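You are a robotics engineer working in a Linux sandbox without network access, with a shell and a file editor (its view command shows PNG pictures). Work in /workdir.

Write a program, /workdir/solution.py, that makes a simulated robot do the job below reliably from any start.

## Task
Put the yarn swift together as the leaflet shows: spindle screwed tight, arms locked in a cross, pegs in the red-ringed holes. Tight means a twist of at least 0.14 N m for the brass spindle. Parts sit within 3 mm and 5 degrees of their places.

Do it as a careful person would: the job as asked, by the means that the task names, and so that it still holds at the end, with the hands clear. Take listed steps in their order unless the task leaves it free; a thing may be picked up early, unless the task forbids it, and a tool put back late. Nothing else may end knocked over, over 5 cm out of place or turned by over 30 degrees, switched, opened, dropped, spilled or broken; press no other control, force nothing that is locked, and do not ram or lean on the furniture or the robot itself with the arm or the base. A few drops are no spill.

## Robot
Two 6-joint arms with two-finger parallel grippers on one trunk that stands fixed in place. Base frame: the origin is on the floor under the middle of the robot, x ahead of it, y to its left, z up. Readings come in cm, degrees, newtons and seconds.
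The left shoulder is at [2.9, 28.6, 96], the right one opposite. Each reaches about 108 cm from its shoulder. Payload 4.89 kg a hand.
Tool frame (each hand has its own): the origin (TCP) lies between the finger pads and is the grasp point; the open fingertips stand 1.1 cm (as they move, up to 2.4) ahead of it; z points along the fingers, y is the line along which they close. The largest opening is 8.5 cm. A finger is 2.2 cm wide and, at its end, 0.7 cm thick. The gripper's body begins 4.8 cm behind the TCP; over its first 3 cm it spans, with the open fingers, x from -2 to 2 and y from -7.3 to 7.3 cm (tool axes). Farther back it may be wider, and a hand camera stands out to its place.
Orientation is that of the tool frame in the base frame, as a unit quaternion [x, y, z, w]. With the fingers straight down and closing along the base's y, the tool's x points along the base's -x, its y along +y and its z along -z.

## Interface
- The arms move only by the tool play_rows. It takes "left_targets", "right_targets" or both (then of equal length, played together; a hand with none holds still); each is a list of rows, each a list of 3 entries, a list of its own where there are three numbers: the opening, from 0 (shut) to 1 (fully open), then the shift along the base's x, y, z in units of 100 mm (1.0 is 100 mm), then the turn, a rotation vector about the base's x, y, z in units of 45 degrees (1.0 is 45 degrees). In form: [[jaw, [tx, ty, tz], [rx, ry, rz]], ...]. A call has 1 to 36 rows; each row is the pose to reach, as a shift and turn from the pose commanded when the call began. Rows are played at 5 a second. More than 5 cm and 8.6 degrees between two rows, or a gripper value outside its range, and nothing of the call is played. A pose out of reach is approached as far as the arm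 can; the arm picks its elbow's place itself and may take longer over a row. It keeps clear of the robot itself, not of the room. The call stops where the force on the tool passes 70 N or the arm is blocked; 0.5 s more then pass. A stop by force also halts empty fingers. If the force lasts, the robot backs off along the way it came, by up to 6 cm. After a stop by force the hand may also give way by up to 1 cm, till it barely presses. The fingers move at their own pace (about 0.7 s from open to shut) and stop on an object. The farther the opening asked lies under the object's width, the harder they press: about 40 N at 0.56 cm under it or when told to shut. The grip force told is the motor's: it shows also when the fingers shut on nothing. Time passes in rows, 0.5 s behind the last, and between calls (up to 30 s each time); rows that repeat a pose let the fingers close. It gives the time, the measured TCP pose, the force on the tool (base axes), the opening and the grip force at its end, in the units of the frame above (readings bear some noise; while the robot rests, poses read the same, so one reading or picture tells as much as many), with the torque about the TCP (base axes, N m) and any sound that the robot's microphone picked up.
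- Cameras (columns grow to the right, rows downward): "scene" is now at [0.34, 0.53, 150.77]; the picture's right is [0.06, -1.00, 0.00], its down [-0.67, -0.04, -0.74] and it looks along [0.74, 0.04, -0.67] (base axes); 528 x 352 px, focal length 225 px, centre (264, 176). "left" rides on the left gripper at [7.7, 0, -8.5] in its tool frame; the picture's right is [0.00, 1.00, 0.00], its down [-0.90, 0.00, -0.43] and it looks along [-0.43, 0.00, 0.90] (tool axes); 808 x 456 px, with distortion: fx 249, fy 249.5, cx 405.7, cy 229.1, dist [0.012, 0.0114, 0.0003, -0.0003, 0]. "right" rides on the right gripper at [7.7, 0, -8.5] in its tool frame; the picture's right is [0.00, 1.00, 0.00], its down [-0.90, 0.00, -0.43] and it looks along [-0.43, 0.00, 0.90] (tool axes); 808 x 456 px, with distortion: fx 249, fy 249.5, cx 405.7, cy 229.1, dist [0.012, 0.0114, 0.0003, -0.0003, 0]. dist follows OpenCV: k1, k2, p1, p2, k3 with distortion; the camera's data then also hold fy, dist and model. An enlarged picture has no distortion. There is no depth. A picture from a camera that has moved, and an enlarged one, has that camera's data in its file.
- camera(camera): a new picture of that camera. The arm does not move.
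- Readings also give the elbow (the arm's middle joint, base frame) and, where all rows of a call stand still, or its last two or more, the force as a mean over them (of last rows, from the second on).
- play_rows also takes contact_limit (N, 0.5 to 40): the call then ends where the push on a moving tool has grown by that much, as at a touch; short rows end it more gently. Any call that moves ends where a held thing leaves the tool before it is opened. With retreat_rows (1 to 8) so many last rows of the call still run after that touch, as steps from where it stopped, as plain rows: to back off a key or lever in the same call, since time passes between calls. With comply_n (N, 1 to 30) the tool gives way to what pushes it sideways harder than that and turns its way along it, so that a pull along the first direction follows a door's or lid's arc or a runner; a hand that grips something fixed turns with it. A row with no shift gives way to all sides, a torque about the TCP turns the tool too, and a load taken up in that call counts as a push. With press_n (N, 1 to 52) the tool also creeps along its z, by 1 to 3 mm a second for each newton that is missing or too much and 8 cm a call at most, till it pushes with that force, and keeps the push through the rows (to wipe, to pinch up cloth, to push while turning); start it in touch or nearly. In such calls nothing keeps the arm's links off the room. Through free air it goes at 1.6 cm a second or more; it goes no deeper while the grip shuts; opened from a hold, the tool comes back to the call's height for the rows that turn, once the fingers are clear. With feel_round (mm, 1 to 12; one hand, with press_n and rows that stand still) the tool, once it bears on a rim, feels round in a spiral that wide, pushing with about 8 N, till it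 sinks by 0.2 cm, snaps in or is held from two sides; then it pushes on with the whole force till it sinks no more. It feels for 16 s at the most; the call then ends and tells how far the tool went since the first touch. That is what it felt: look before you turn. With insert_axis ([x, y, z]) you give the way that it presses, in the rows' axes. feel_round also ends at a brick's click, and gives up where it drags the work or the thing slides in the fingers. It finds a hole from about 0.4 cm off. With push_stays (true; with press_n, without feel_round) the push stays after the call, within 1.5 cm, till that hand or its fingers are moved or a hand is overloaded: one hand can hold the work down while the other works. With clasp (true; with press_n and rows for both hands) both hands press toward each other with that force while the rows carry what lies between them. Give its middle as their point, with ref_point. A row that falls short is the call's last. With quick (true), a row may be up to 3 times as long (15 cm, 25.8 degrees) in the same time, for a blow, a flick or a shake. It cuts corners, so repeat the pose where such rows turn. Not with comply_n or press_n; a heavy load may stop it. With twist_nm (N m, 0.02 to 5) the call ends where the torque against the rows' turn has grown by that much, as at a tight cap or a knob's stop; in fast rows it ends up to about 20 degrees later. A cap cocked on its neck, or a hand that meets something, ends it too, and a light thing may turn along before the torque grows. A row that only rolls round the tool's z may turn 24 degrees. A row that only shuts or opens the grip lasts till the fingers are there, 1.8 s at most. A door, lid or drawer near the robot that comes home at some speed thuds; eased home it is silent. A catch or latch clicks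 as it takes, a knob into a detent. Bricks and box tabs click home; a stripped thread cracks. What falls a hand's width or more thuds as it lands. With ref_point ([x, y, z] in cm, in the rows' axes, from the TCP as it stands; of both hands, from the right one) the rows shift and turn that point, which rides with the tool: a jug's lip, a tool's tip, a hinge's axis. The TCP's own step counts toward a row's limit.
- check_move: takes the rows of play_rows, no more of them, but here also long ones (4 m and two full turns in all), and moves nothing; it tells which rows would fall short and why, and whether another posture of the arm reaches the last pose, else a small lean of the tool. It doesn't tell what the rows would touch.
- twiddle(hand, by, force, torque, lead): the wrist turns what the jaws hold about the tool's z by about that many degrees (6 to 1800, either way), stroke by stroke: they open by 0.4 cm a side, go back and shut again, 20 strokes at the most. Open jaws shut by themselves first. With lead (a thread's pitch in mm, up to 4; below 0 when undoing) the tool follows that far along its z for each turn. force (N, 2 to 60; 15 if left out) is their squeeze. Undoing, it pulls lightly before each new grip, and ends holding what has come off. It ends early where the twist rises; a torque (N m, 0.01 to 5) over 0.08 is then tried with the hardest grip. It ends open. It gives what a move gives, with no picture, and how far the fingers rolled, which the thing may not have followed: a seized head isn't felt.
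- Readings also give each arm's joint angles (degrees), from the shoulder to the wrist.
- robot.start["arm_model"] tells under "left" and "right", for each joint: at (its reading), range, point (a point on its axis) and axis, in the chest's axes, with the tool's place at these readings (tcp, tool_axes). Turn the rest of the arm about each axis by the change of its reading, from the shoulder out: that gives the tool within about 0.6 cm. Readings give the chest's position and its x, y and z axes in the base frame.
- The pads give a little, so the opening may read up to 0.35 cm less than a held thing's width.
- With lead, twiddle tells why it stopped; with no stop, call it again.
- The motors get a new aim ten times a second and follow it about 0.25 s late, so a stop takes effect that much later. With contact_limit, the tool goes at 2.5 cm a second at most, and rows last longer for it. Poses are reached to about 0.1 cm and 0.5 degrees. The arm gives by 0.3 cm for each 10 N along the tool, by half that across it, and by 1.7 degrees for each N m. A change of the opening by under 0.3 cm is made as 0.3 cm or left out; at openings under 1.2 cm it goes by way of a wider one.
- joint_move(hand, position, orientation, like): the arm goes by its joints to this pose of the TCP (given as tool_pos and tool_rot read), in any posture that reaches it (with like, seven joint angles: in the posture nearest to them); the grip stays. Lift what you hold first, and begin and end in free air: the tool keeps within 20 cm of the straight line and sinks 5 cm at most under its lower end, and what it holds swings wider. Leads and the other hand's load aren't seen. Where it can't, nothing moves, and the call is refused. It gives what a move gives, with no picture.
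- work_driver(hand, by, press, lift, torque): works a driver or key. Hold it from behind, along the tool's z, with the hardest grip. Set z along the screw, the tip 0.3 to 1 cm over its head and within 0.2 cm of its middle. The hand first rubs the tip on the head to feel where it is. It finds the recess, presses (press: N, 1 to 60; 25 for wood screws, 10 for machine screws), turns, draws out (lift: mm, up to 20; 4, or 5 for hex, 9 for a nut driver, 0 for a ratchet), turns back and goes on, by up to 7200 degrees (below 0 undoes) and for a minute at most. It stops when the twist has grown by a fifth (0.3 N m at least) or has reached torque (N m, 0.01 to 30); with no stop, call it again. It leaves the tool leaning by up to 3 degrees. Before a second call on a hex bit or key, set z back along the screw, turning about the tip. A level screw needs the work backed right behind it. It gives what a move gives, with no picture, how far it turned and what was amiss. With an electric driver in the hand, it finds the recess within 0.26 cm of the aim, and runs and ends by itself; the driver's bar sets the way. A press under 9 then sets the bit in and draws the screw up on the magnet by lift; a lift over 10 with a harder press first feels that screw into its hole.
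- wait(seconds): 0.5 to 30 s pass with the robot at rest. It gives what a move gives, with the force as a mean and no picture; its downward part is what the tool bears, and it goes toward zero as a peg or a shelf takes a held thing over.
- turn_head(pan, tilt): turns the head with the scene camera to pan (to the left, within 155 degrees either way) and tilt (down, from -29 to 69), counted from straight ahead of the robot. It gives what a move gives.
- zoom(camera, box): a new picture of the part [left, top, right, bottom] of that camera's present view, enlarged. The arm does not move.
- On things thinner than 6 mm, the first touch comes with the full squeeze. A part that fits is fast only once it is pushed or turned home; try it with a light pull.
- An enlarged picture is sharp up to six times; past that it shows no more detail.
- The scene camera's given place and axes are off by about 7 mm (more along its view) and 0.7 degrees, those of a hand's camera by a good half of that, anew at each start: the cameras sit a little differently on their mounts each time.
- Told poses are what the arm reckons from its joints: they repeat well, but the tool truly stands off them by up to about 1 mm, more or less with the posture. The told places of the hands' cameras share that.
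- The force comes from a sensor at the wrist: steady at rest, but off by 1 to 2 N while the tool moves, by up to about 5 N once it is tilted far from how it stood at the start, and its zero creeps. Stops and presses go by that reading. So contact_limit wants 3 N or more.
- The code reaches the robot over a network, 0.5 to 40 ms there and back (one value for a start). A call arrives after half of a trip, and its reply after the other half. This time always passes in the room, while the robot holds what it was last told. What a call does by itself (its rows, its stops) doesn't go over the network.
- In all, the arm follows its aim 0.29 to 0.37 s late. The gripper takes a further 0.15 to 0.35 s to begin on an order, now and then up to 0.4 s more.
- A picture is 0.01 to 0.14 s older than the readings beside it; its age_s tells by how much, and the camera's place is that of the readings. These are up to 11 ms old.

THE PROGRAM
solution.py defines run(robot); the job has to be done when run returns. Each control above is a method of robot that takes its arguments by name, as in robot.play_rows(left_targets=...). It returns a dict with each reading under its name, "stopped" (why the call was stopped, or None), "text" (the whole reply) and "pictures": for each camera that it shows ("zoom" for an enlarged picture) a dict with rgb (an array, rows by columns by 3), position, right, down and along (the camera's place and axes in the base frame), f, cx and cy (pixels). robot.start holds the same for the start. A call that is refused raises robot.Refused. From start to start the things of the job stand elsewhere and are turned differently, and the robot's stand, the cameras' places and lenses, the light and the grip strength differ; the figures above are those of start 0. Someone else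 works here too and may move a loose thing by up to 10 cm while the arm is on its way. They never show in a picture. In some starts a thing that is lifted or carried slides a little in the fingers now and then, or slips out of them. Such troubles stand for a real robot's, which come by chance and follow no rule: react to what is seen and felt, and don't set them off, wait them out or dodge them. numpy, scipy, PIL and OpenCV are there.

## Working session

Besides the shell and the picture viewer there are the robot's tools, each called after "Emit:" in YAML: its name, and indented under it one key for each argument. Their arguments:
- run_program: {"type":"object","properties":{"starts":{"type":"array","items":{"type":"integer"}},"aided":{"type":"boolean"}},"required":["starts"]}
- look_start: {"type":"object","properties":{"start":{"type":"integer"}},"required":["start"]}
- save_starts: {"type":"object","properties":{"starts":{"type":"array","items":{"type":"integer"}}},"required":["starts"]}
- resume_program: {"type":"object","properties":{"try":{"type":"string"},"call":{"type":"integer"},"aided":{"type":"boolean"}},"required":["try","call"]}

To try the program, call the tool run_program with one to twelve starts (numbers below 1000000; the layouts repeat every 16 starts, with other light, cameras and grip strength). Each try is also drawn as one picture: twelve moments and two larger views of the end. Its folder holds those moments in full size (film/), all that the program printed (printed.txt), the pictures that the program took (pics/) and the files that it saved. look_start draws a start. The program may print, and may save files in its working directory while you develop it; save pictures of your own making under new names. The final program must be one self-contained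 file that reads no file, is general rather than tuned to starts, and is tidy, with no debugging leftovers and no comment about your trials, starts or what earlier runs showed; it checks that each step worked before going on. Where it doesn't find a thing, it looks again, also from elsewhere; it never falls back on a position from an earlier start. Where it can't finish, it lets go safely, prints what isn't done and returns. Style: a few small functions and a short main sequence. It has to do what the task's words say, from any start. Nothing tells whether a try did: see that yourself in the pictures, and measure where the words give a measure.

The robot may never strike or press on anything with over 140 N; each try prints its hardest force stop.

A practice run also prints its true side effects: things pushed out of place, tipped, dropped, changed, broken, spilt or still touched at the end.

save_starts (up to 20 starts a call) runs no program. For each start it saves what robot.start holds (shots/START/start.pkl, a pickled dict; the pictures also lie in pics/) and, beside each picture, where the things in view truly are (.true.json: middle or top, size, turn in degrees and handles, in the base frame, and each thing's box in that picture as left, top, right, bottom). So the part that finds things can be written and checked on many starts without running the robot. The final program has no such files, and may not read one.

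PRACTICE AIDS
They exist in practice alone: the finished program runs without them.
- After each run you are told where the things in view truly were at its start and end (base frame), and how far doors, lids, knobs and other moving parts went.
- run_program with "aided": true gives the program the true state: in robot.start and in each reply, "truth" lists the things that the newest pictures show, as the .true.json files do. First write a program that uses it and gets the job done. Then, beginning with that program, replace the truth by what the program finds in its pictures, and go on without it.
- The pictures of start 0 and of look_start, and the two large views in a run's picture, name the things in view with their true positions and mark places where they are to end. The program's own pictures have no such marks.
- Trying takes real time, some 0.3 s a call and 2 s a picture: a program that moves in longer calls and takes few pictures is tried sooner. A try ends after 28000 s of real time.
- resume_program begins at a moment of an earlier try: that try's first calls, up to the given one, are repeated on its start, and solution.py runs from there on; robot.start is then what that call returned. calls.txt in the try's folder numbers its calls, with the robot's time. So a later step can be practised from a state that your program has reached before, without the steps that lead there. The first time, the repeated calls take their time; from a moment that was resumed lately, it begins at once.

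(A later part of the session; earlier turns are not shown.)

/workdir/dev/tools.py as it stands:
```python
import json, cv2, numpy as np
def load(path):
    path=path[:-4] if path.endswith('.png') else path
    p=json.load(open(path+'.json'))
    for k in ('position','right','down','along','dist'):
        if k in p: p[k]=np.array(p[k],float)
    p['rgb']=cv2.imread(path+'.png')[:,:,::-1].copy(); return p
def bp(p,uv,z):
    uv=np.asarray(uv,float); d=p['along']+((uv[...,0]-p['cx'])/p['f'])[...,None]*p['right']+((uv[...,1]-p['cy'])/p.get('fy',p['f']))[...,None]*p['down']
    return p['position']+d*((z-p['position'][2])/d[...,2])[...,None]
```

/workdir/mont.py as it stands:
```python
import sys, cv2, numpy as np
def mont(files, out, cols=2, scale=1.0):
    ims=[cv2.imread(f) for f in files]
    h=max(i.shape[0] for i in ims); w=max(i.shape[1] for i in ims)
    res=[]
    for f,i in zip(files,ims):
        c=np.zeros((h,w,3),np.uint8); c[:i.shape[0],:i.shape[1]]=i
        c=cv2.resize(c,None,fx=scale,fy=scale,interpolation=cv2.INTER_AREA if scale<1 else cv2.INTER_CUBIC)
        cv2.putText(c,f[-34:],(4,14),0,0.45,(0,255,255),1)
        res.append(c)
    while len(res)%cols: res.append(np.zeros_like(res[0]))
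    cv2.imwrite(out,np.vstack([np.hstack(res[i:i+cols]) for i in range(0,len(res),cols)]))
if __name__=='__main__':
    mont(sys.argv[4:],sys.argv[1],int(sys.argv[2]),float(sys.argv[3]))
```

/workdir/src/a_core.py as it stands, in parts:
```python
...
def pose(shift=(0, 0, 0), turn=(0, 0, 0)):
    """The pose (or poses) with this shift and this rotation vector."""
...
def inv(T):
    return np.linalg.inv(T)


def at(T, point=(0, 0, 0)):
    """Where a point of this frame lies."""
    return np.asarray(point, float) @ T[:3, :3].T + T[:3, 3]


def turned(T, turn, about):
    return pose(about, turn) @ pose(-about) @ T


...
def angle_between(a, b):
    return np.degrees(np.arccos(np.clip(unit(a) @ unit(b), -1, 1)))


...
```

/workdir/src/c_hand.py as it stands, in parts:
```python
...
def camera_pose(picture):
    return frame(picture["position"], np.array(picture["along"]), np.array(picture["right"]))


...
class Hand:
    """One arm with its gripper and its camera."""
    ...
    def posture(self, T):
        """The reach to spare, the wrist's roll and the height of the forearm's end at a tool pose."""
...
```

```bash
cd /workdir; cut -c1-260 runs/012_start0/printed.txt | grep -v "out of reach" | head -130; grep -c "out of reach" runs/012_start0/printed.txt; ls runs/012_start0 | head -70 | tr '\n' ' '
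```

```text
== t0.0 cpu 1 prepare []
  t44.7 calibrate (1.7s): left boss [81.48  2.97 78.11] err [ 0.22 -0.15  0.08] [ 0.43 -0.29 -0.21]
  t86.3 calibrate (1.6s): right boss [81.53  2.96 78.09] err [ 0.03 -0.15 -0.34] [ 0.24  0.14 -0.16]
  t109.7 survey (24.3s): boss [81.47  2.95 78.09] block[ 77.46 -20.07  75.84] spindle[ 82.59 -22.09  76.59] bearing ring[ 77.51 -28.55  76.4 ] pale arm[96.82 12.81 76.06] dark arm[ 94.45 -27.26  76.07] peg[76.51 23.52 76.87] peg[76.52 37.92 76.8 ] peg[76.51 33
== t109.7 cpu 29 start_spindle []
  #1 t137.9 inspect SPINDLE score 0.53 at [ 82.63 -22.08  76.5 ] moved [ 0.04  0.   -0.08] turned [ 1.03  0.88 -0.85] pics [26, 27]
  t137.9 plan (0.0s): spindle right tool [ 82.56 -22.12  77.8 ] z [ 0.07  0.04 -1.  ] posture [ 15.42  62.2  101.19] held [ 0.   -0.02  1.3 ] clear 1.1
  #2 t145.2 pick SPINDLE score 0.55 at [ 82.64 -22.06  76.51] moved [0.01 0.02 0.01] turned [-0.    0.   -0.64] pics [28]
  t150.3 touch (0.0s): right short 0.05 at [ 82.54 -22.07  77.84] miss [-0.03  0.02  0.03]
  t152.3 grip (0.0s): right spindle width 2.77
  #3 t171.0 check_hold SPINDLE score 0.53 at [76.43 -8.68 86.03] moved [-0.26  0.    0.34] turned [-0.   -0.99 -0.19] pics [29]
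  t176.7 touch (0.0s): left short 0.07 at [76.41 -6.28 88.88] miss [-0.06  0.01  0.03]
  t178.7 grip (0.0s): left spindle width 0.87
  #4 t195.3 aim_at_axis BOSS score 0.70 at [81.49  2.98 78.06] moved [ 0.01  0.03 -0.05] turned [0. 0. 0.] pics [30]
  #5 t197.0 check_hold SPINDLE score 0.48 at [81.4   3.05 81.33] moved [-0.09 -0.    0.37] turned [0.01 0.21 0.  ] pics [31]
  t201.7 touch (0.0s): left short 0.11 at [81.52  2.92 83.94] miss [-0.08  0.06  0.03]
  t207.0 left STOP at [81.5   2.97 83.82] w 0.87 F [1.7, 0.1, 1.0] T [-0.05, 0.09, 0.04]: stopped in row 4 (left hand): it sank and bears again, or is held from two sides; the commanded pose is now the measured one
      the left tool went since the first touch: [-0.02, 0.02, -0.01]
  t216.2 left STOP at [81.52  3.   83.71] w 0.87 F [-0.4, -0.4, 0.1] T [-0.02, -0.06, -0.01]: stopped in row 3 (left hand): the force on the tool changed by as much as was asked; the commanded pose now lies on the row's line, as far along as th
  t216.2 touch (0.0s): left short 0.60 at [81.52  3.   83.71] miss [ 0.01  0.   -0.6 ]
== t219.4 cpu 31 tighten_spindle []
  #6 t230.0 inspect SPINDLE score 0.53 at [81.48  2.95 79.64] moved [ 0.01 -0.    0.35] turned [-0.21  0.    0.  ] pics [32, 33]
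  t239.2 touch (0.0s): left short 0.05 at [81.45  2.94 81.51] miss [-0.03 -0.01 -0.03]
      fingers rolled: 1050.0
  t378.5 left STOP at [81.47  2.98 80.96] w 4.22 F [-0.1, -0.2, -0.2] T [0.05, -0.01, 0.02]: the twist at the wrist rose to the torque asked for
      fingers rolled: 799.0
  #7 t388.7 inspect SPINDLE score 0.48 at [81.51  2.96 78.93] moved [0.04 0.01 0.02] turned [-0.11  0.16  0.02] pics [34, 35]
== t388.7 cpu 32 slip_on ['bearing ring']
  #8 t400.3 inspect RING score 0.77 at [ 77.55 -28.53  76.28] moved [ 0.04  0.02 -0.12] turned [1.34 2.09 2.01] pics [36, 37]
  t400.3 plan (0.1s): bearing ring right tool [ 78.25 -28.69  78.59] z [-0.39  0.09 -0.92] posture [  9.01  10.23 104.7 ] held [-0.26  0.    2.4 ] clear 3.4 goal [81.47  2.95 80.09] yaw 75 posture [ 11.69 123.29 102.26]
  #9 t404.7 pick RING score 0.75 at [ 77.49 -28.55  76.31] moved [-0.05 -0.02  0.03] turned [0. 0. 0.] pics [38]
  t408.5 touch (0.0s): right short 0.05 at [ 78.18 -28.68  78.66] miss [-0.01  0.02  0.05]
  t410.6 grip (0.0s): right bearing ring width 3.53
  #10 t424.0 aim_at_axis SPINDLE score 0.37 at [81.58  2.98 78.9 ] moved [0.11 0.03 0.01] turned [0. 0. 0.] pics [39]
  #11 t425.9 check_hold RING score 0.60 at [81.58  2.95 84.97] moved [ 0.01  0.01 -0.03] turned [-0.07  0.48 -0.02] pics [40]
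  t431.8 touch (0.0s): right short 0.14 at [81.42  2.31 82.39] miss [0.04 0.02 0.13]
  #12 t446.0 inspect RING score 0.45 at [81.6   2.97 80.08] moved [ 0.02 -0.01 -0.01] turned [ 0.1  -0.15 -2.55] pics [41, 42]
== t446.0 cpu 34 slip_on ['pale arm']
  #13 t457.9 inspect PALE score 0.75 at [96.89 12.86 75.99] moved [ 0.07  0.05 -0.07] turned [-0.1  -0.03 -0.09] pics [43, 44]
  t457.9 plan (0.2s): pale arm left tool [96.24 19.34 77.73] z [ 0.08  0.   -1.  ] posture [   1.33 -100.58  101.05] held [6.5  0.01 1.76] clear 9.8 goal [81.47  2.95 81.39] yaw 88 posture [  3.98  69.92 107.35]
  #14 t466.1 pick PALE score 0.76 at [96.85 12.89 76.02] moved [-0.04  0.03  0.03] turned [0.   0.   0.05] pics [45]
  t470.1 touch (0.0s): left short 0.05 at [96.23 19.39 77.79] miss [0.03 0.02 0.04]
  t471.9 grip (0.0s): left pale arm width 3.19
  #15 t489.8 aim_at_axis RING score 0.55 at [81.56  2.96 80.1 ] moved [ 0.08  0.01 -0.01] turned [0. 0. 0.] pics [46]
  #16 t491.6 check_hold PALE score 0.57 at [81.64  2.98 85.38] moved [-0.01  0.03  0.04] turned [-0.08 -0.45  0.12] pics [47]
  t497.3 touch (0.0s): left short 0.11 at [81.29 -3.55 83.16] miss [ 0.03 -0.02  0.1 ]
  #17 t509.5 inspect PALE score 0.65 at [81.55  3.   81.41] moved [-0.    0.03 -0.  ] turned [-0.13 -0.04 -0.26] pics [48, 49]
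== t509.5 cpu 37 slip_on ['dark arm']
  #18 t520.0 inspect DARK score 0.73 at [ 94.49 -27.25  76.03] moved [ 0.03  0.01 -0.04] turned [ 0.02 -0.02 -0.06] pics [50, 51]
  t520.0 plan (0.1s): dark arm right tool [ 95.4  -23.19  77.76] z [ 0.05  0.2  -0.98] posture [  3.24 -76.62 100.91] held [4.43 0.   0.82] clear 8.7 goal [81.47  2.95 81.39] yaw 177 posture [  4.92  24.38 104.89]
  #19 t527.2 pick DARK score 0.74 at [ 94.48 -27.31  76.05] moved [-0.01 -0.06  0.02] turned [-0.    0.   -0.06] pics [52]
  t532.3 touch (0.0s): right short 0.10 at [ 95.46 -23.29  77.84] miss [ 0.06 -0.04  0.06]
  t534.3 grip (0.0s): right dark arm width 3.19
  #20 t547.8 aim_at_axis PALE score 0.62 at [81.56  2.96 81.41] moved [0.09 0.01 0.02] turned [0.   0.   0.22] pics [53]
  #21 t549.9 check_hold DARK score 0.54 at [81.63  3.01 85.23] moved [-0.06  0.    0.16] turned [0.03 0.18 0.06] pics [54]
  t555.5 touch (0.0s): right short 0.08 at [85.65  2.76 83.24] miss [ 0.02 -0.03  0.07]
  #22 t565.8 inspect DARK score 0.69 at [81.57  2.93 81.43] moved [ 0.01 -0.04  0.04] turned [ 0.59 -0.16  0.02] pics [55, 56]
== t565.8 cpu 40 set_peg []
  #23 t575.1 inspect PEG score 0.74 at [76.47 23.56 76.95] moved [-0.05  0.04  0.07] turned [-0.01 -0.1   2.29] pics [57, 58]
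  t575.1 plan (0.1s): peg left tool [76.45 23.46 84.87] z [-0.11  0.39 -0.92] posture [ 13.06  59.5  109.01] held [-3.11 -0.    7.29] clear 2.0 goal [93.96  2.43 82.29] yaw -62 posture [   2.33 -131.73  109.61]
  #24 t583.0 pick PEG score 0.42 at [76.56 23.57 76.97] moved [0.09 0.01 0.02] turned [0. 0. 0.] pics [59]
  t588.0 touch (0.0s): left short 0.07 at [76.59 23.52 84.89] miss [0.05 0.05 0.  ]
  t590.0 grip (0.0s): left peg width 1.63
  #25 t605.9 aim_at_hole RED_RING score 0.14 at [93.8   3.04 82.31] moved [-0.16  0.61  0.  ] turned [0. 0. 0.] pics [60]
set_peg: the red ring is not where it was
  t615.5 left STOP at [76.59 23.49 86.33] w 1.6 F [-1.1, -0.8, 0.5] T [0.06, -0.01, -0.04]: stopped in row 5 (left hand): the force on the tool changed by as much as was asked; the commanded pose now lies on the row's line, as far along as th
  t615.5 touch (0.0s): left short 1.94 at [76.59 23.49 86.33] miss [ 0.01 -0.03  1.94]
  #26 t646.3 survey PALE score 0.68 at [81.56  2.96 81.43] moved [0.09 0.01 0.04] turned [0.   0.   0.01] pics [61, 62, 63, 64, 65, 66]
  #27 t646.3 survey DARK score 0.73 at [81.56  2.96 81.44] moved [0.08 0.01 0.05] turned [  0.   0. -90.] pics [61, 62, 63, 64, 65, 66]
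  t646.3 survey (12.5s): boss [81.47  2.95 78.09] block[ 77.48 -20.06  75.82] peg[76.51 37.96 76.85] peg[76.52 23.58 76.88] peg[76.51 33.13 76.88] peg[76.48 28.31 76.84]
  #28 t666.7 inspect PEG score 0.75 at [76.5  37.96 76.92] moved [-0.01 -0.    0.07] turned [-0.04 -0.34  2.73] pics [67, 68]
  t666.7 plan (0.1s): peg left tool [76.47 38.08 84.85] z [-0.08 -0.4  -0.91] posture [ 18.78 -60.39 108.91] held [-3.11 -0.    7.29] clear 2.2 goal [93.96  2.43 82.29] yaw -62 posture [   2.34 -131.74  109.61]
  #29 t674.8 pick PEG score 0.50 at [76.52 37.96 76.95] moved [0.02 0.   0.03] turned [0. 0. 0.] pics [69]
  t678.6 touch (0.0s): left short 0.10 at [76.49 38.13 84.78] miss [-0.    0.05 -0.09]
  t680.5 grip (0.0s): left peg width 1.63
  #30 t693.1 aim_at_hole RED_RING score 0.79 at [94.05  2.42 82.33] moved [ 0.08 -0.01  0.02] turned [0. 0. 0.] pics [70]
  #31 t694.9 check_hold PEG score 0.50 at [94.27  1.72 85.23] moved [0.79 0.03 0.  ] turned [0.17 3.9  0.04] pics [71]
  t699.4 left STOP at [93.97  2.65 90.88] w 1.63 F [0.0, -0.4, 2.3] T [0.09, -0.04, 0.07]: stopped in row 6 (left hand): the force on the tool changed by as much as was asked; the commanded pose now lies on the row's line, as far along as th
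  t699.4 touch (0.0s): left short 1.01 at [93.97  2.65 90.88] miss [ 0.03 -0.08  1.01]
  #32 t702.5 aim_at_hole RED_RING score 0.79 at [93.98  2.44 82.32] moved [0.01 0.01 0.01] turned [0. 0. 0.] pics [72]
  #33 t704.3 check_hold PEG score 0.54 at [94.1   1.7  85.15] moved [ 0.75  0.23 -0.01] turned [-1.15  4.45 -0.37] pics [73]
  t708.7 left STOP at [93.82  2.91 90.88] w 1.63 F [-0.3, -0.5, 1.8] T [0.1, -0.02, 0.05]: stopped in row 5 (left hand): the force on the tool changed by as much as was asked; the commanded pose now lies on the row's line, as far along as th
  t708.7 touch (0.0s): left short 1.21 at [93.82  2.91 90.88] miss [-0.06  0.    1.21]
  #34 t713.0 aim_at_hole RED_RING score 0.79 at [93.96  2.33 82.33] moved [-0.   -0.1   0.02] turned [0. 0. 0.] pics [74]
  #35 t715.0 check_hold PEG score 0.43 at [93.67  3.03 85.3 ] moved [-0.51 -0.23 -0.48] turned [ 1.35 -5.34  0.42] pics [75]
  t719.4 left STOP at [93.76  2.78 90.86] w 1.63 F [0.1, -0.6, 2.6] T [0.11, 0.04, 0.06]: stopped in row 5 (left hand): the force on the tool changed by as much as was asked; the commanded pose now lies on the row's line, as far along as th
  t719.4 touch (0.0s): left short 1.54 at [93.76  2.78 90.86] miss [-0.04 -0.02  1.54]
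set_peg: the peg does not go down into its place
  t734.2 left STOP at [76.55 38.14 84.79] w 1.63 F [0.0, -1.6, 1.0] T [0.2, -0.06, 0.01]: stopped in row 8 (left hand): the force on the tool changed by as much as was asked; the commanded pose now lies on the row's line, as far along as th
  t734.2 touch (0.0s): left short 0.50 at [76.55 38.14 84.79] miss [0.06 0.01 0.5 ]
  #36 t764.1 survey PALE score 0.61 at [81.41  2.92 81.45] moved [-0.06 -0.03  0.07] turned [ 0.    0.   89.41] pics [76, 77, 78, 79, 80, 81]
  #37 t764.1 survey DARK score 0.73 at [81.42  2.92 81.45] moved [-0.06 -0.03  0.06] turned [ 0.    0.   89.41] pics [76, 77, 78, 79, 80, 81]
  t764.1 survey (13.0s): boss [81.47  2.95 78.09] block[ 77.46 -20.06  75.82] peg[76.48 23.56 76.86] peg[76.55 38.02 76.81] peg[76.51 33.13 76.85] peg[76.47 28.31 76.85]
  #38 t785.3 inspect PEG score 0.74 at [76.5  23.57 76.86] moved [ 0.03  0.01 -0.01] turned [-0.08 -0.08  3.77] pics [82, 83]
  t785.3 plan (0.1s): peg left tool [76.5  23.48 84.78] z [-0.13  0.38 -0.92] posture [ 12.76  58.09 109.02] held [-3.11 -0.    7.29] clear 2.0 goal [93.96  2.3  82.29] yaw -48 posture [   3.59 -147.28  108.9 ]
  #39 t793.0 pick PEG score 0.45 at [76.51 23.6  76.88] moved [0.   0.03 0.03] turned [0. 0. 0.] pics [84]
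  t798.0 touch (0.0s): left short 0.07 at [76.46 23.52 84.85] miss [-0.05  0.01  0.04]
  t800.0 grip (0.0s): left peg width 1.6
  #40 t817.0 aim_at_hole RED_RING score 0.00 at [93.96  2.3  82.31] moved [0. 0. 0.] turned [0. 0. 0.] pics [85]
set_peg: the red ring is not where it was
  t825.9 left STOP at [76.54 23.51 84.84] w 1.6 F [-0.8, -0.4, -0.3] T [0.09, -0.09, -0.06]: stopped in row 8 (left hand): the force on the tool changed by as much as was asked; the commanded pose now lies on the row's line, as far along as th
  t825.9 touch (0.0s): left short 0.50 at [76.54 23.51 84.84] miss [0.08 0.   0.49]
  #41 t857.0 survey PALE score 0.68 at [81.45  2.96 81.43] moved [-0.02  0.02  0.05] turned [  0.     0.   -89.93] pics [86, 87, 88, 89, 90, 91]
  #42 t857.0 survey DARK score 0.73 at [81.45  2.95 81.44] moved [-0.02  0.    0.05] turned [  0.     0.   -89.93] pics [86, 87, 88, 89, 90, 91]
  t857.0 survey (13.0s): boss [81.47  2.95 78.09] block[ 77.47 -20.07  75.8 ] peg[76.54 23.54 76.89] peg[76.55 38.04 76.85] peg[76.51 33.15 76.89] peg[76.5  28.33 76.87]
  #43 t878.3 inspect PEG score 0.74 at [76.52 23.52 76.89] moved [-0.01 -0.01  0.01] turned [-0.02 -0.2   3.35] pics [92, 93]
  t878.3 plan (0.1s): peg left tool [76.51 23.43 84.82] z [-0.12  0.38 -0.92] posture [ 12.83  58.47 109.03] held [-3.11 -0.    7.29] clear 2.1 goal [93.96  2.32 82.29] yaw -48 posture [   3.6  -147.34  108.89]
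  #44 t886.1 pick PEG score 0.41 at [76.57 23.54 76.91] moved [0.05 0.01 0.02] turned [0. 0. 0.] pics [94]
  t890.0 touch (0.0s): left short 0.09 at [76.53 23.45 84.75] miss [-0.03  0.01 -0.08]
  t892.0 grip (0.0s): left peg width 1.6
  #45 t909.0 aim_at_hole RED_RING score 0.00 at [93.96  2.32 82.31] moved [0. 0. 0.] turned [0. 0. 0.] pics [95]
set_peg: the red ring is not where it was
Not done
  t918.8 left STOP at [76.53 23.45 86.21] w 1.6 F [-0.4, -0.5, -1.2] T [0.1, -0.05, -0.06]: stopped in row 5 (left hand): the force on the tool changed by as much as was asked; the commanded pose now lies on the row's line, as far along as th
  t918.8 touch (0.0s): left short 1.95 at [76.53 23.45 86.21] miss [0.   0.   1.95]
16
calls.txt film film.png fit001.jpg fit002.jpg fit003.jpg fit004.jpg fit005.jpg fit006.jpg fit007.jpg fit008.jpg fit009.jpg fit010.jpg fit011.jpg fit012.jpg fit013.jpg fit014.jpg fit015.jpg fit016.jpg fit017.jpg fit018.jpg fit019.jpg fit020.jpg fit021.jpg fit022.jpg fit023.jpg fit024.jpg fit025.jpg fit026.jpg fit027.jpg fit028.jpg fit029.jpg fit030.jpg fit031.jpg fit032.jpg fit033.jpg fit034.jpg fit035.jpg fit036.jpg fit037.jpg fit038.jpg fit039.jpg fit040.jpg fit041.jpg fit042.jpg fit043.jpg fit044.jpg fit045.jpg fits.pkl pics printed.txt solution.py 
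```

View /workdir/runs/012_start0/film.png

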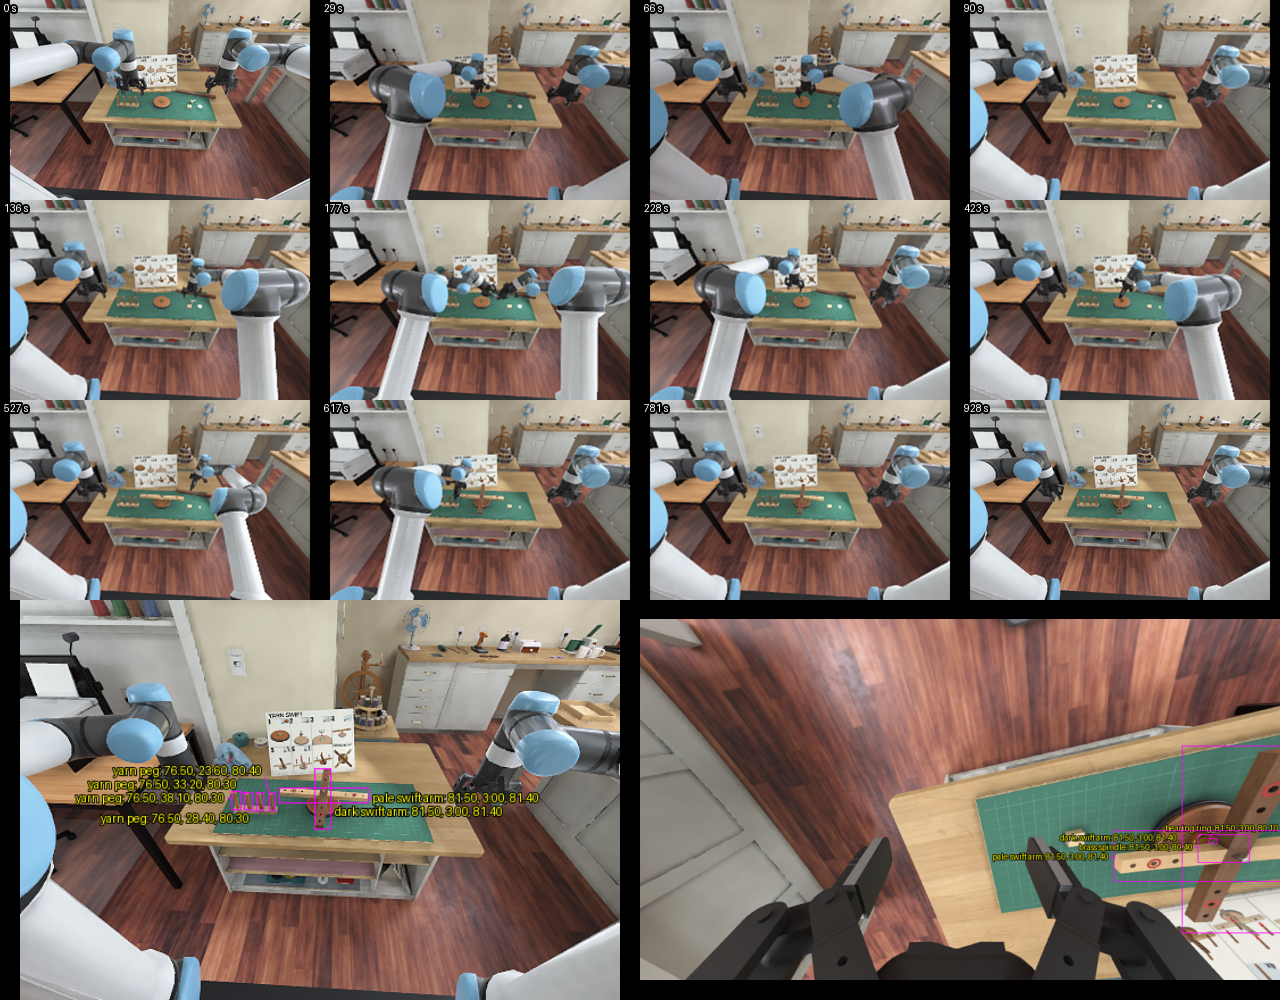

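```bash
cd /workdir/runs/012_start0; python3 ../../mont.py ../../v/a.png 3 0.75 fit025.jpg fit030.jpg fit031.jpg fit033.jpg fit035.jpg fit040.jpg fit024.jpg fit010.jpg fit011.jpg fit003.jpg fit005.jpg fit021.jpg; grep -n "out of reach" printed.txt | cut -c1-200 | head -8; ls pics | head -5; head -c 1500 calls.txt
```

```text
64:      left hand out of reach, approached as far as the arm can: row 5 (row 5: joint 3 at its end (1 is at the shoulder); short by 0.5 cm and 4.0 degrees)
65:      left hand out of reach, approached as far as the arm can: row 4 (row 4: joint 3 at its end (1 is at the shoulder); short by 0.5 cm and 4.0 degrees)
66:      left hand out of reach, approached as far as the arm can: row 4 (row 4: joint 3 at its end (1 is at the shoulder); short by 0.4 cm and 3.0 degrees)
67:      left hand out of reach, approached as far as the arm can: row 4 (row 4: joint 3 at its end (1 is at the shoulder); short by 0.4 cm and 3.0 degrees)
86:      left hand out of reach, approached as far as the arm can: row 2 (row 2: joint 3 at its end (1 is at the shoulder); short by 0.4 cm and 1.0 degrees)
89:      left hand out of reach, approached as far as the arm can: row 3 (row 3: joint 3 at its end (1 is at the shoulder); short by 0.7 cm and 0.0 degrees)
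105:      left hand out of reach, approached as far as the arm can: row 5 (row 5: joint 3 at its end (1 is at the shoulder); short by 0.4 cm and 3.0 degrees)
106:      left hand out of reach, approached as far as the arm can: row 2 (row 2: joint 3 at its end (1 is at the shoulder); short by 0.3 cm and 2.0 degrees)
000_left.json
000_left.png
000_right.json
000_right.png
000_scene.json
1 2.1 s play_rows
2 5.3 s play_rows
3 5.3 s zoom
4 11.4 s play_rows
5 11.4 s zoom
6 15.4 s play_rows
7 15.4 s zoom
8 19.8 s play_rows
9 19.8 s zoom
10 24.2 s play_rows
11 24.2 s zoom
12 28.6 s play_rows
13 28.6 s zoom
14 33.1 s play_rows
15 33.1 s zoom
16 40.3 s play_rows
17 40.3 s zoom
18 42.5 s play_rows
19 42.5 s zoom
20 44.7 s play_rows
21 44.7 s zoom
22 49.2 s play_rows
23 53.0 s play_rows
24 53.0 s zoom
25 57.0 s play_rows
26 57.0 s zoom
27 61.5 s play_rows
28 61.5 s zoom
29 65.9 s play_rows
30 65.9 s zoom
31 70.3 s play_rows
32 70.3 s zoom
33 74.7 s play_rows
34 74.7 s zoom
35 81.9 s play_rows
36 81.9 s zoom
37 84.1 s play_rows
38 84.1 s zoom
39 86.3 s play_rows
40 86.3 s zoom
41 90.5 s play_rows
42 93.3 s play_rows
43 93.3 s zoom
44 95.6 s play_rows
45 95.6 s zoom
46 98.0 s play_rows
47 98.0 s zoom
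48 102.1 s play_rows
49 105.0 s play_rows
50 105.0 s zoom
51 107.2 s play_rows
52 107.2 s zoom
53 109.7 s play_rows
54 109.7 s zoom
55 136.2 s play_rows
56 136.2 s zoom
57 137.9 s play_rows
58 137.9 s zoom
59 140.6 s play_rows
60 144.0 s play_rows
61 145.2 s play_rows
62 145.2 s zoom
63 146.8 s play_rows
64 148.0 s play_rows
65 150.3 s play_rows
66 152.3 s play_rows
67 153.8 s play_rows
68 155.0 s play_rows
69 157.7 s play_rows
70 164.5 s play_rows
71 166.7 s play_rows
72 171.0 s play_rows
73 171.0 s zoom
74 172.5 s play_rows
75 176.7 s play_rows
76 178.7 s play_rows
77 180.5 s play_rows
78 182.2 s play_rows
79 187.4 s play_rows
80 189.2 s play_rows
81 195.3 s play_rows
82 
```

View /workdir/v/a.png

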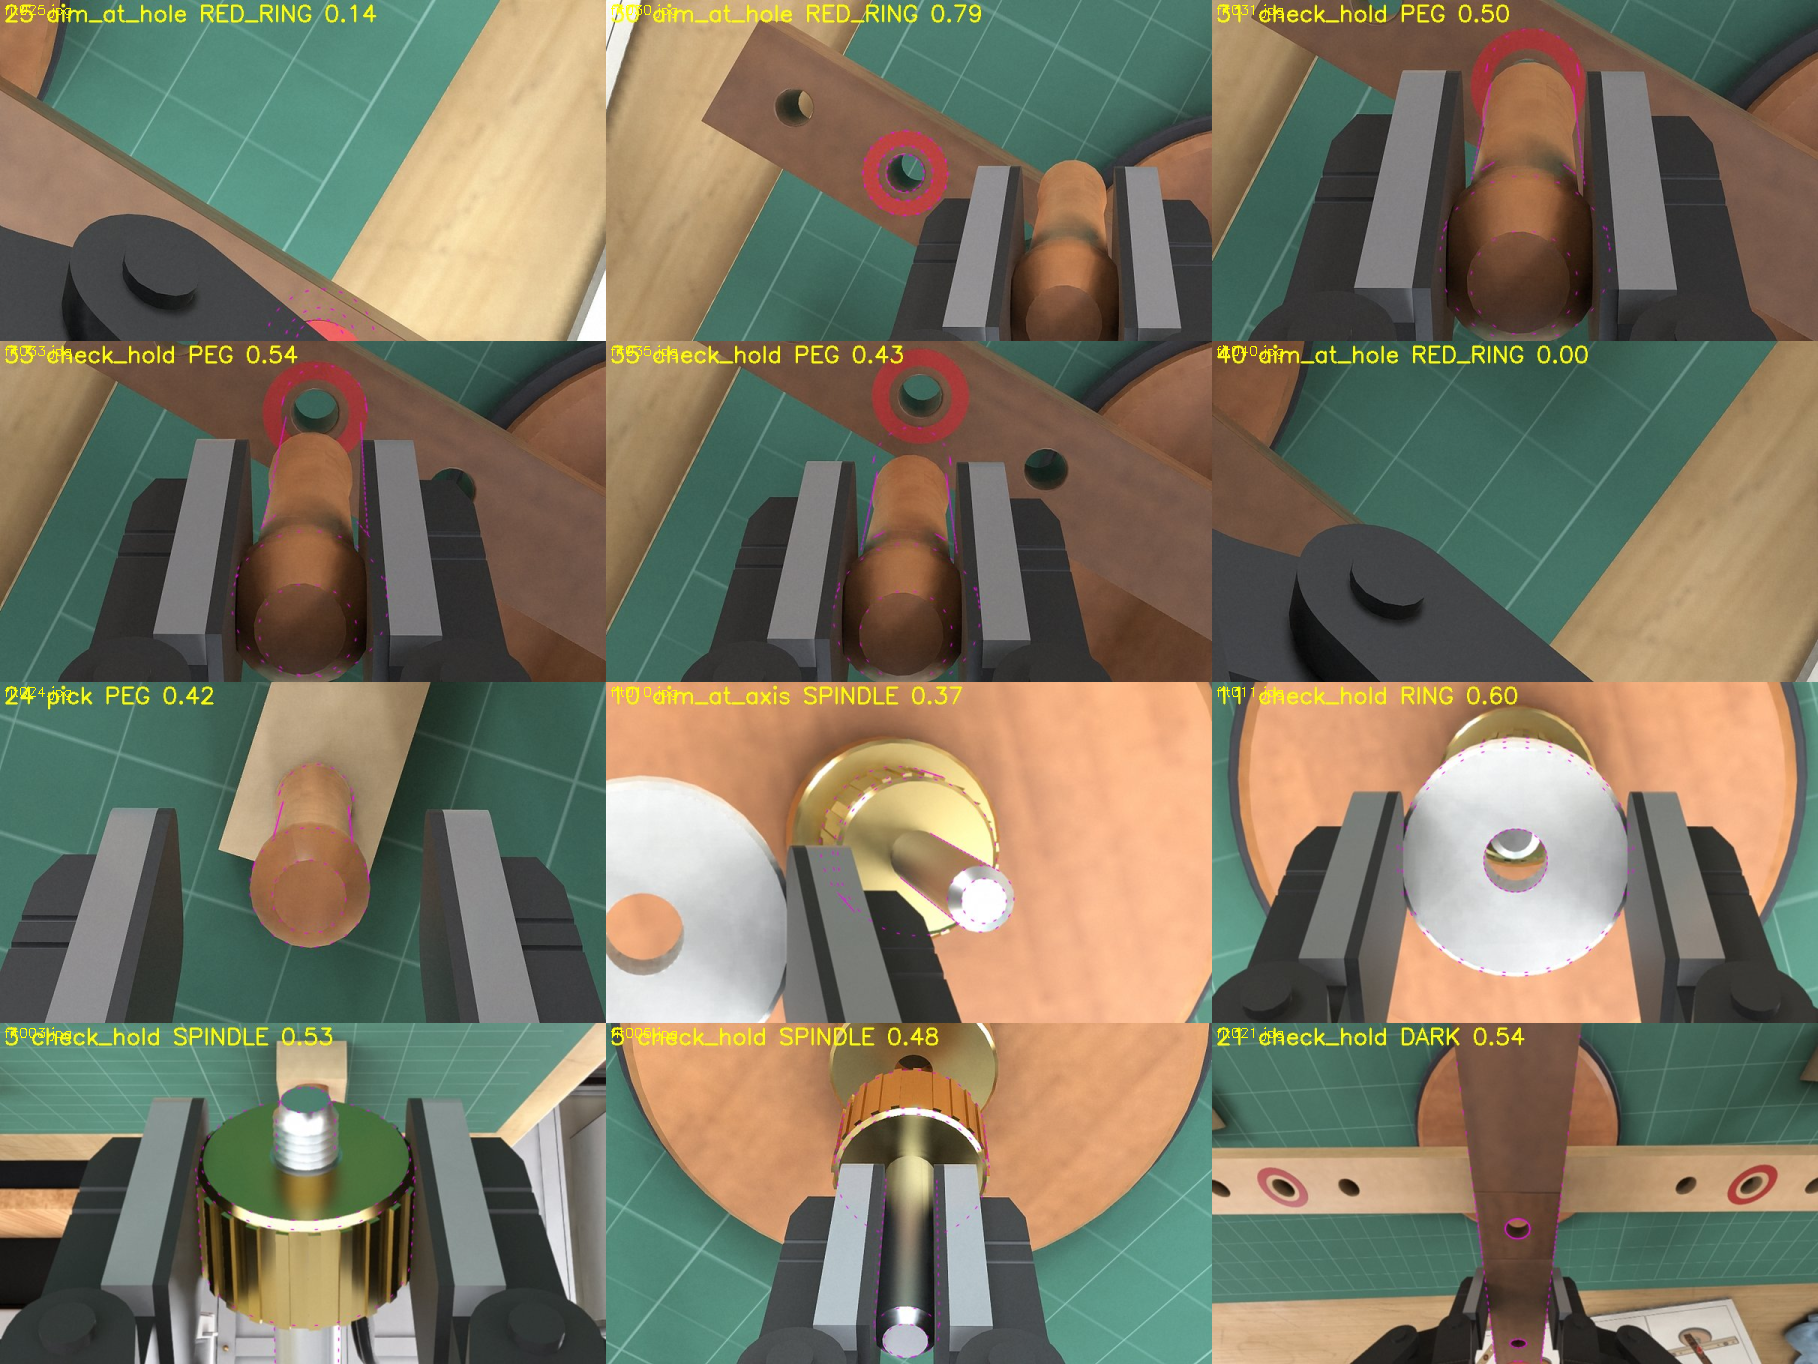

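```bash
cd /workdir/dev; cat > fk.py <<'EOF'
from lab import *
S=pickle.load(open('/workdir/shots/0/start.pkl','rb'))
class R: start=S
for side in ('left','right'):
    m=S['arm_model'][side]; h=Hand(R,side)
    if side=='left':
        for k in m: print(k,np.round(m[k],1).tolist())
    def fk(q):
        T=np.eye(4); 
        for a,a0,p,ax in zip(q,m['at'],m['point'],m['axis']):
            T=T@turned(np.eye(4),(a-a0)*np.array(ax),np.array(p,float))
        E=np.eye(4); E[:3,:3]=np.array(m['tool_axes']).T; E[:3,3]=m['tcp']
        return pose(S['chest position'])@T@E
    print(at(fk(m['at'])),at(h.pose))
    rng=np.random.default_rng(0)
    for i in range(6):
        q=np.array(m['at'],float); q[1]=60+rng.uniform(-10,10); q[3]=rng.uniform(5,30); q[4]=rng.uniform(70,130); q[5]=rng.uniform(60,120); q[6]=rng.uniform(-160,160)
        T=fk(q); print(side,q.round(0),np.array(h.posture(T)),81.7-np.sqrt(42.5**2+39.2**2+2*42.5*39.2*np.cos(np.radians(q[3]))),angle_between(T[:3,2],-Z).round())
EOF
python3 fk.py; sed -n 60,70p ../runs/012_start0/printed.txt | cut -c1-220; python3 - <<'EOF'
import sys; sys.path.insert(0,'/workdir/dev')
from lab import *
from tools import load
S=pickle.load(open('/workdir/shots/0/start.pkl','rb'))
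class R: start=S
h=Hand(R,'left'); fs=sorted(glob.glob('/workdir/runs/012_start0/pics/*zoom*.png')); print(len(fs),fs[:2])
for n in (60,70,71,85,95):
    p=load(fs[n-1]); T=camera_pose(p)@inv(h.mount); print(n,at(T),T[:3,2],np.array(h.posture(T)))
EOF
```

```text
at [13.0, 4.0, 0.0, 95.9, 100.0, 90.0, 13.0]
range [[-170.0, 170.0], [-95.0, 112.0], [0.0, 0.0], [2.0, 164.0], [-66.0, 273.0], [-170.0, 170.0], [-175.0, 175.0]]
point [[6.0, 42.0, 0.0], [2.9, 28.6, 0.0], [2.9, 28.6, 0.0], [8.8, 40.6, 42.4], [46.4, 32.0, 35.6], [43.5, 19.6, 35.6], [53.3, 17.4, 25.6]]
axis [[0.0, 0.0, -1.0], [0.2, 1.0, 0.0], [0.0, 0.0, 0.0], [0.2, 1.0, 0.0], [-0.2, -1.0, 0.0], [1.0, -0.2, 0.0], [0.0, 0.0, 1.0]]
  t575.1 plan (0.1s): peg left tool [76.45 23.46 84.87] z [-0.11  0.39 -0.92] posture [ 13.06  59.5  109.01] held [-3.11 -0.    7.29] clear 2.0 goal [93.96  2.43 82.29] yaw -62 posture [   2.33 -131.73  109.61]
  #24 t583.0 pick PEG score 0.42 at [76.56 23.57 76.97] moved [0.09 0.01 0.02] turned [0. 0. 0.] pics [59]
  t588.0 touch (0.0s): left short 0.07 at [76.59 23.52 84.89] miss [0.05 0.05 0.  ]
  t590.0 grip (0.0s): left peg width 1.63
      left hand out of reach, approached as far as the arm can: row 5 (row 5: joint 3 at its end (1 is at the shoulder); short by 0.5 cm and 4.0 degrees)
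      left hand out of reach, approached as far as the arm can: row 4 (row 4: joint 3 at its end (1 is at the shoulder); short by 0.5 cm and 4.0 degrees)
      left hand out of reach, approached as far as the arm can: row 4 (row 4: joint 3 at its end (1 is at the shoulder); short by 0.4 cm and 3.0 degrees)
      left hand out of reach, approached as far as the arm can: row 4 (row 4: joint 3 at its end (1 is at the shoulder); short by 0.4 cm and 3.0 degrees)
  #25 t605.9 aim_at_hole RED_RING score 0.14 at [93.8   3.04 82.31] moved [-0.16  0.61  0.  ] turned [0. 0. 0.] pics [60]
set_peg: the red ring is not where it was
  t615.5 left STOP at [76.59 23.49 86.33] w 1.6 F [-1.1, -0.8, 0.5] T [0.06, -0.01, -0.04]: stopped in row 5 (left hand): the force on the tool changed by as much as was asked; the commanded pose now lies on the row's li
95 ['/workdir/runs/012_start0/pics/004_zoom.png', '/workdir/runs/012_start0/pics/007_zoom.png']
60 [78.013  4.562 94.227] [-0.168  0.342 -0.925] [  0.05   35.812 119.55 ]
70 [89.919  0.431 92.862] [ 0.19  -0.361 -0.913] [   4.783 -133.846  112.135]
71 [93.962  2.439 92.846] [ 0.185 -0.362 -0.914] [   1.701 -131.385  112.271]
85 [77.258  4.253 94.067] [-0.2    0.322 -0.926] [  0.049  30.028 119.609]
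95 [77.654  4.079 94.162] [-0.182  0.321 -0.929] [  0.036  31.214 119.635]Traceback (most recent call last):
  File "/workdir/dev/fk.py", line 7, in <module>
    for k in m: print(k,np.round(m[k],1).tolist())
                        ~~~~~~~~^^^^^^^^
    return _wrapfunc(a, 'round', decimals=decimals, out=out)
    return _wrapit(obj, method, *args, **kwds)
    result = getattr(arr, method)(*args, **kwds)
numpy._core._exceptions._UFuncOutputCastingError: Cannot cast ufunc 'multiply' output from dtype('float64') to dtype('bool') with casting rule 'same_kind'
```

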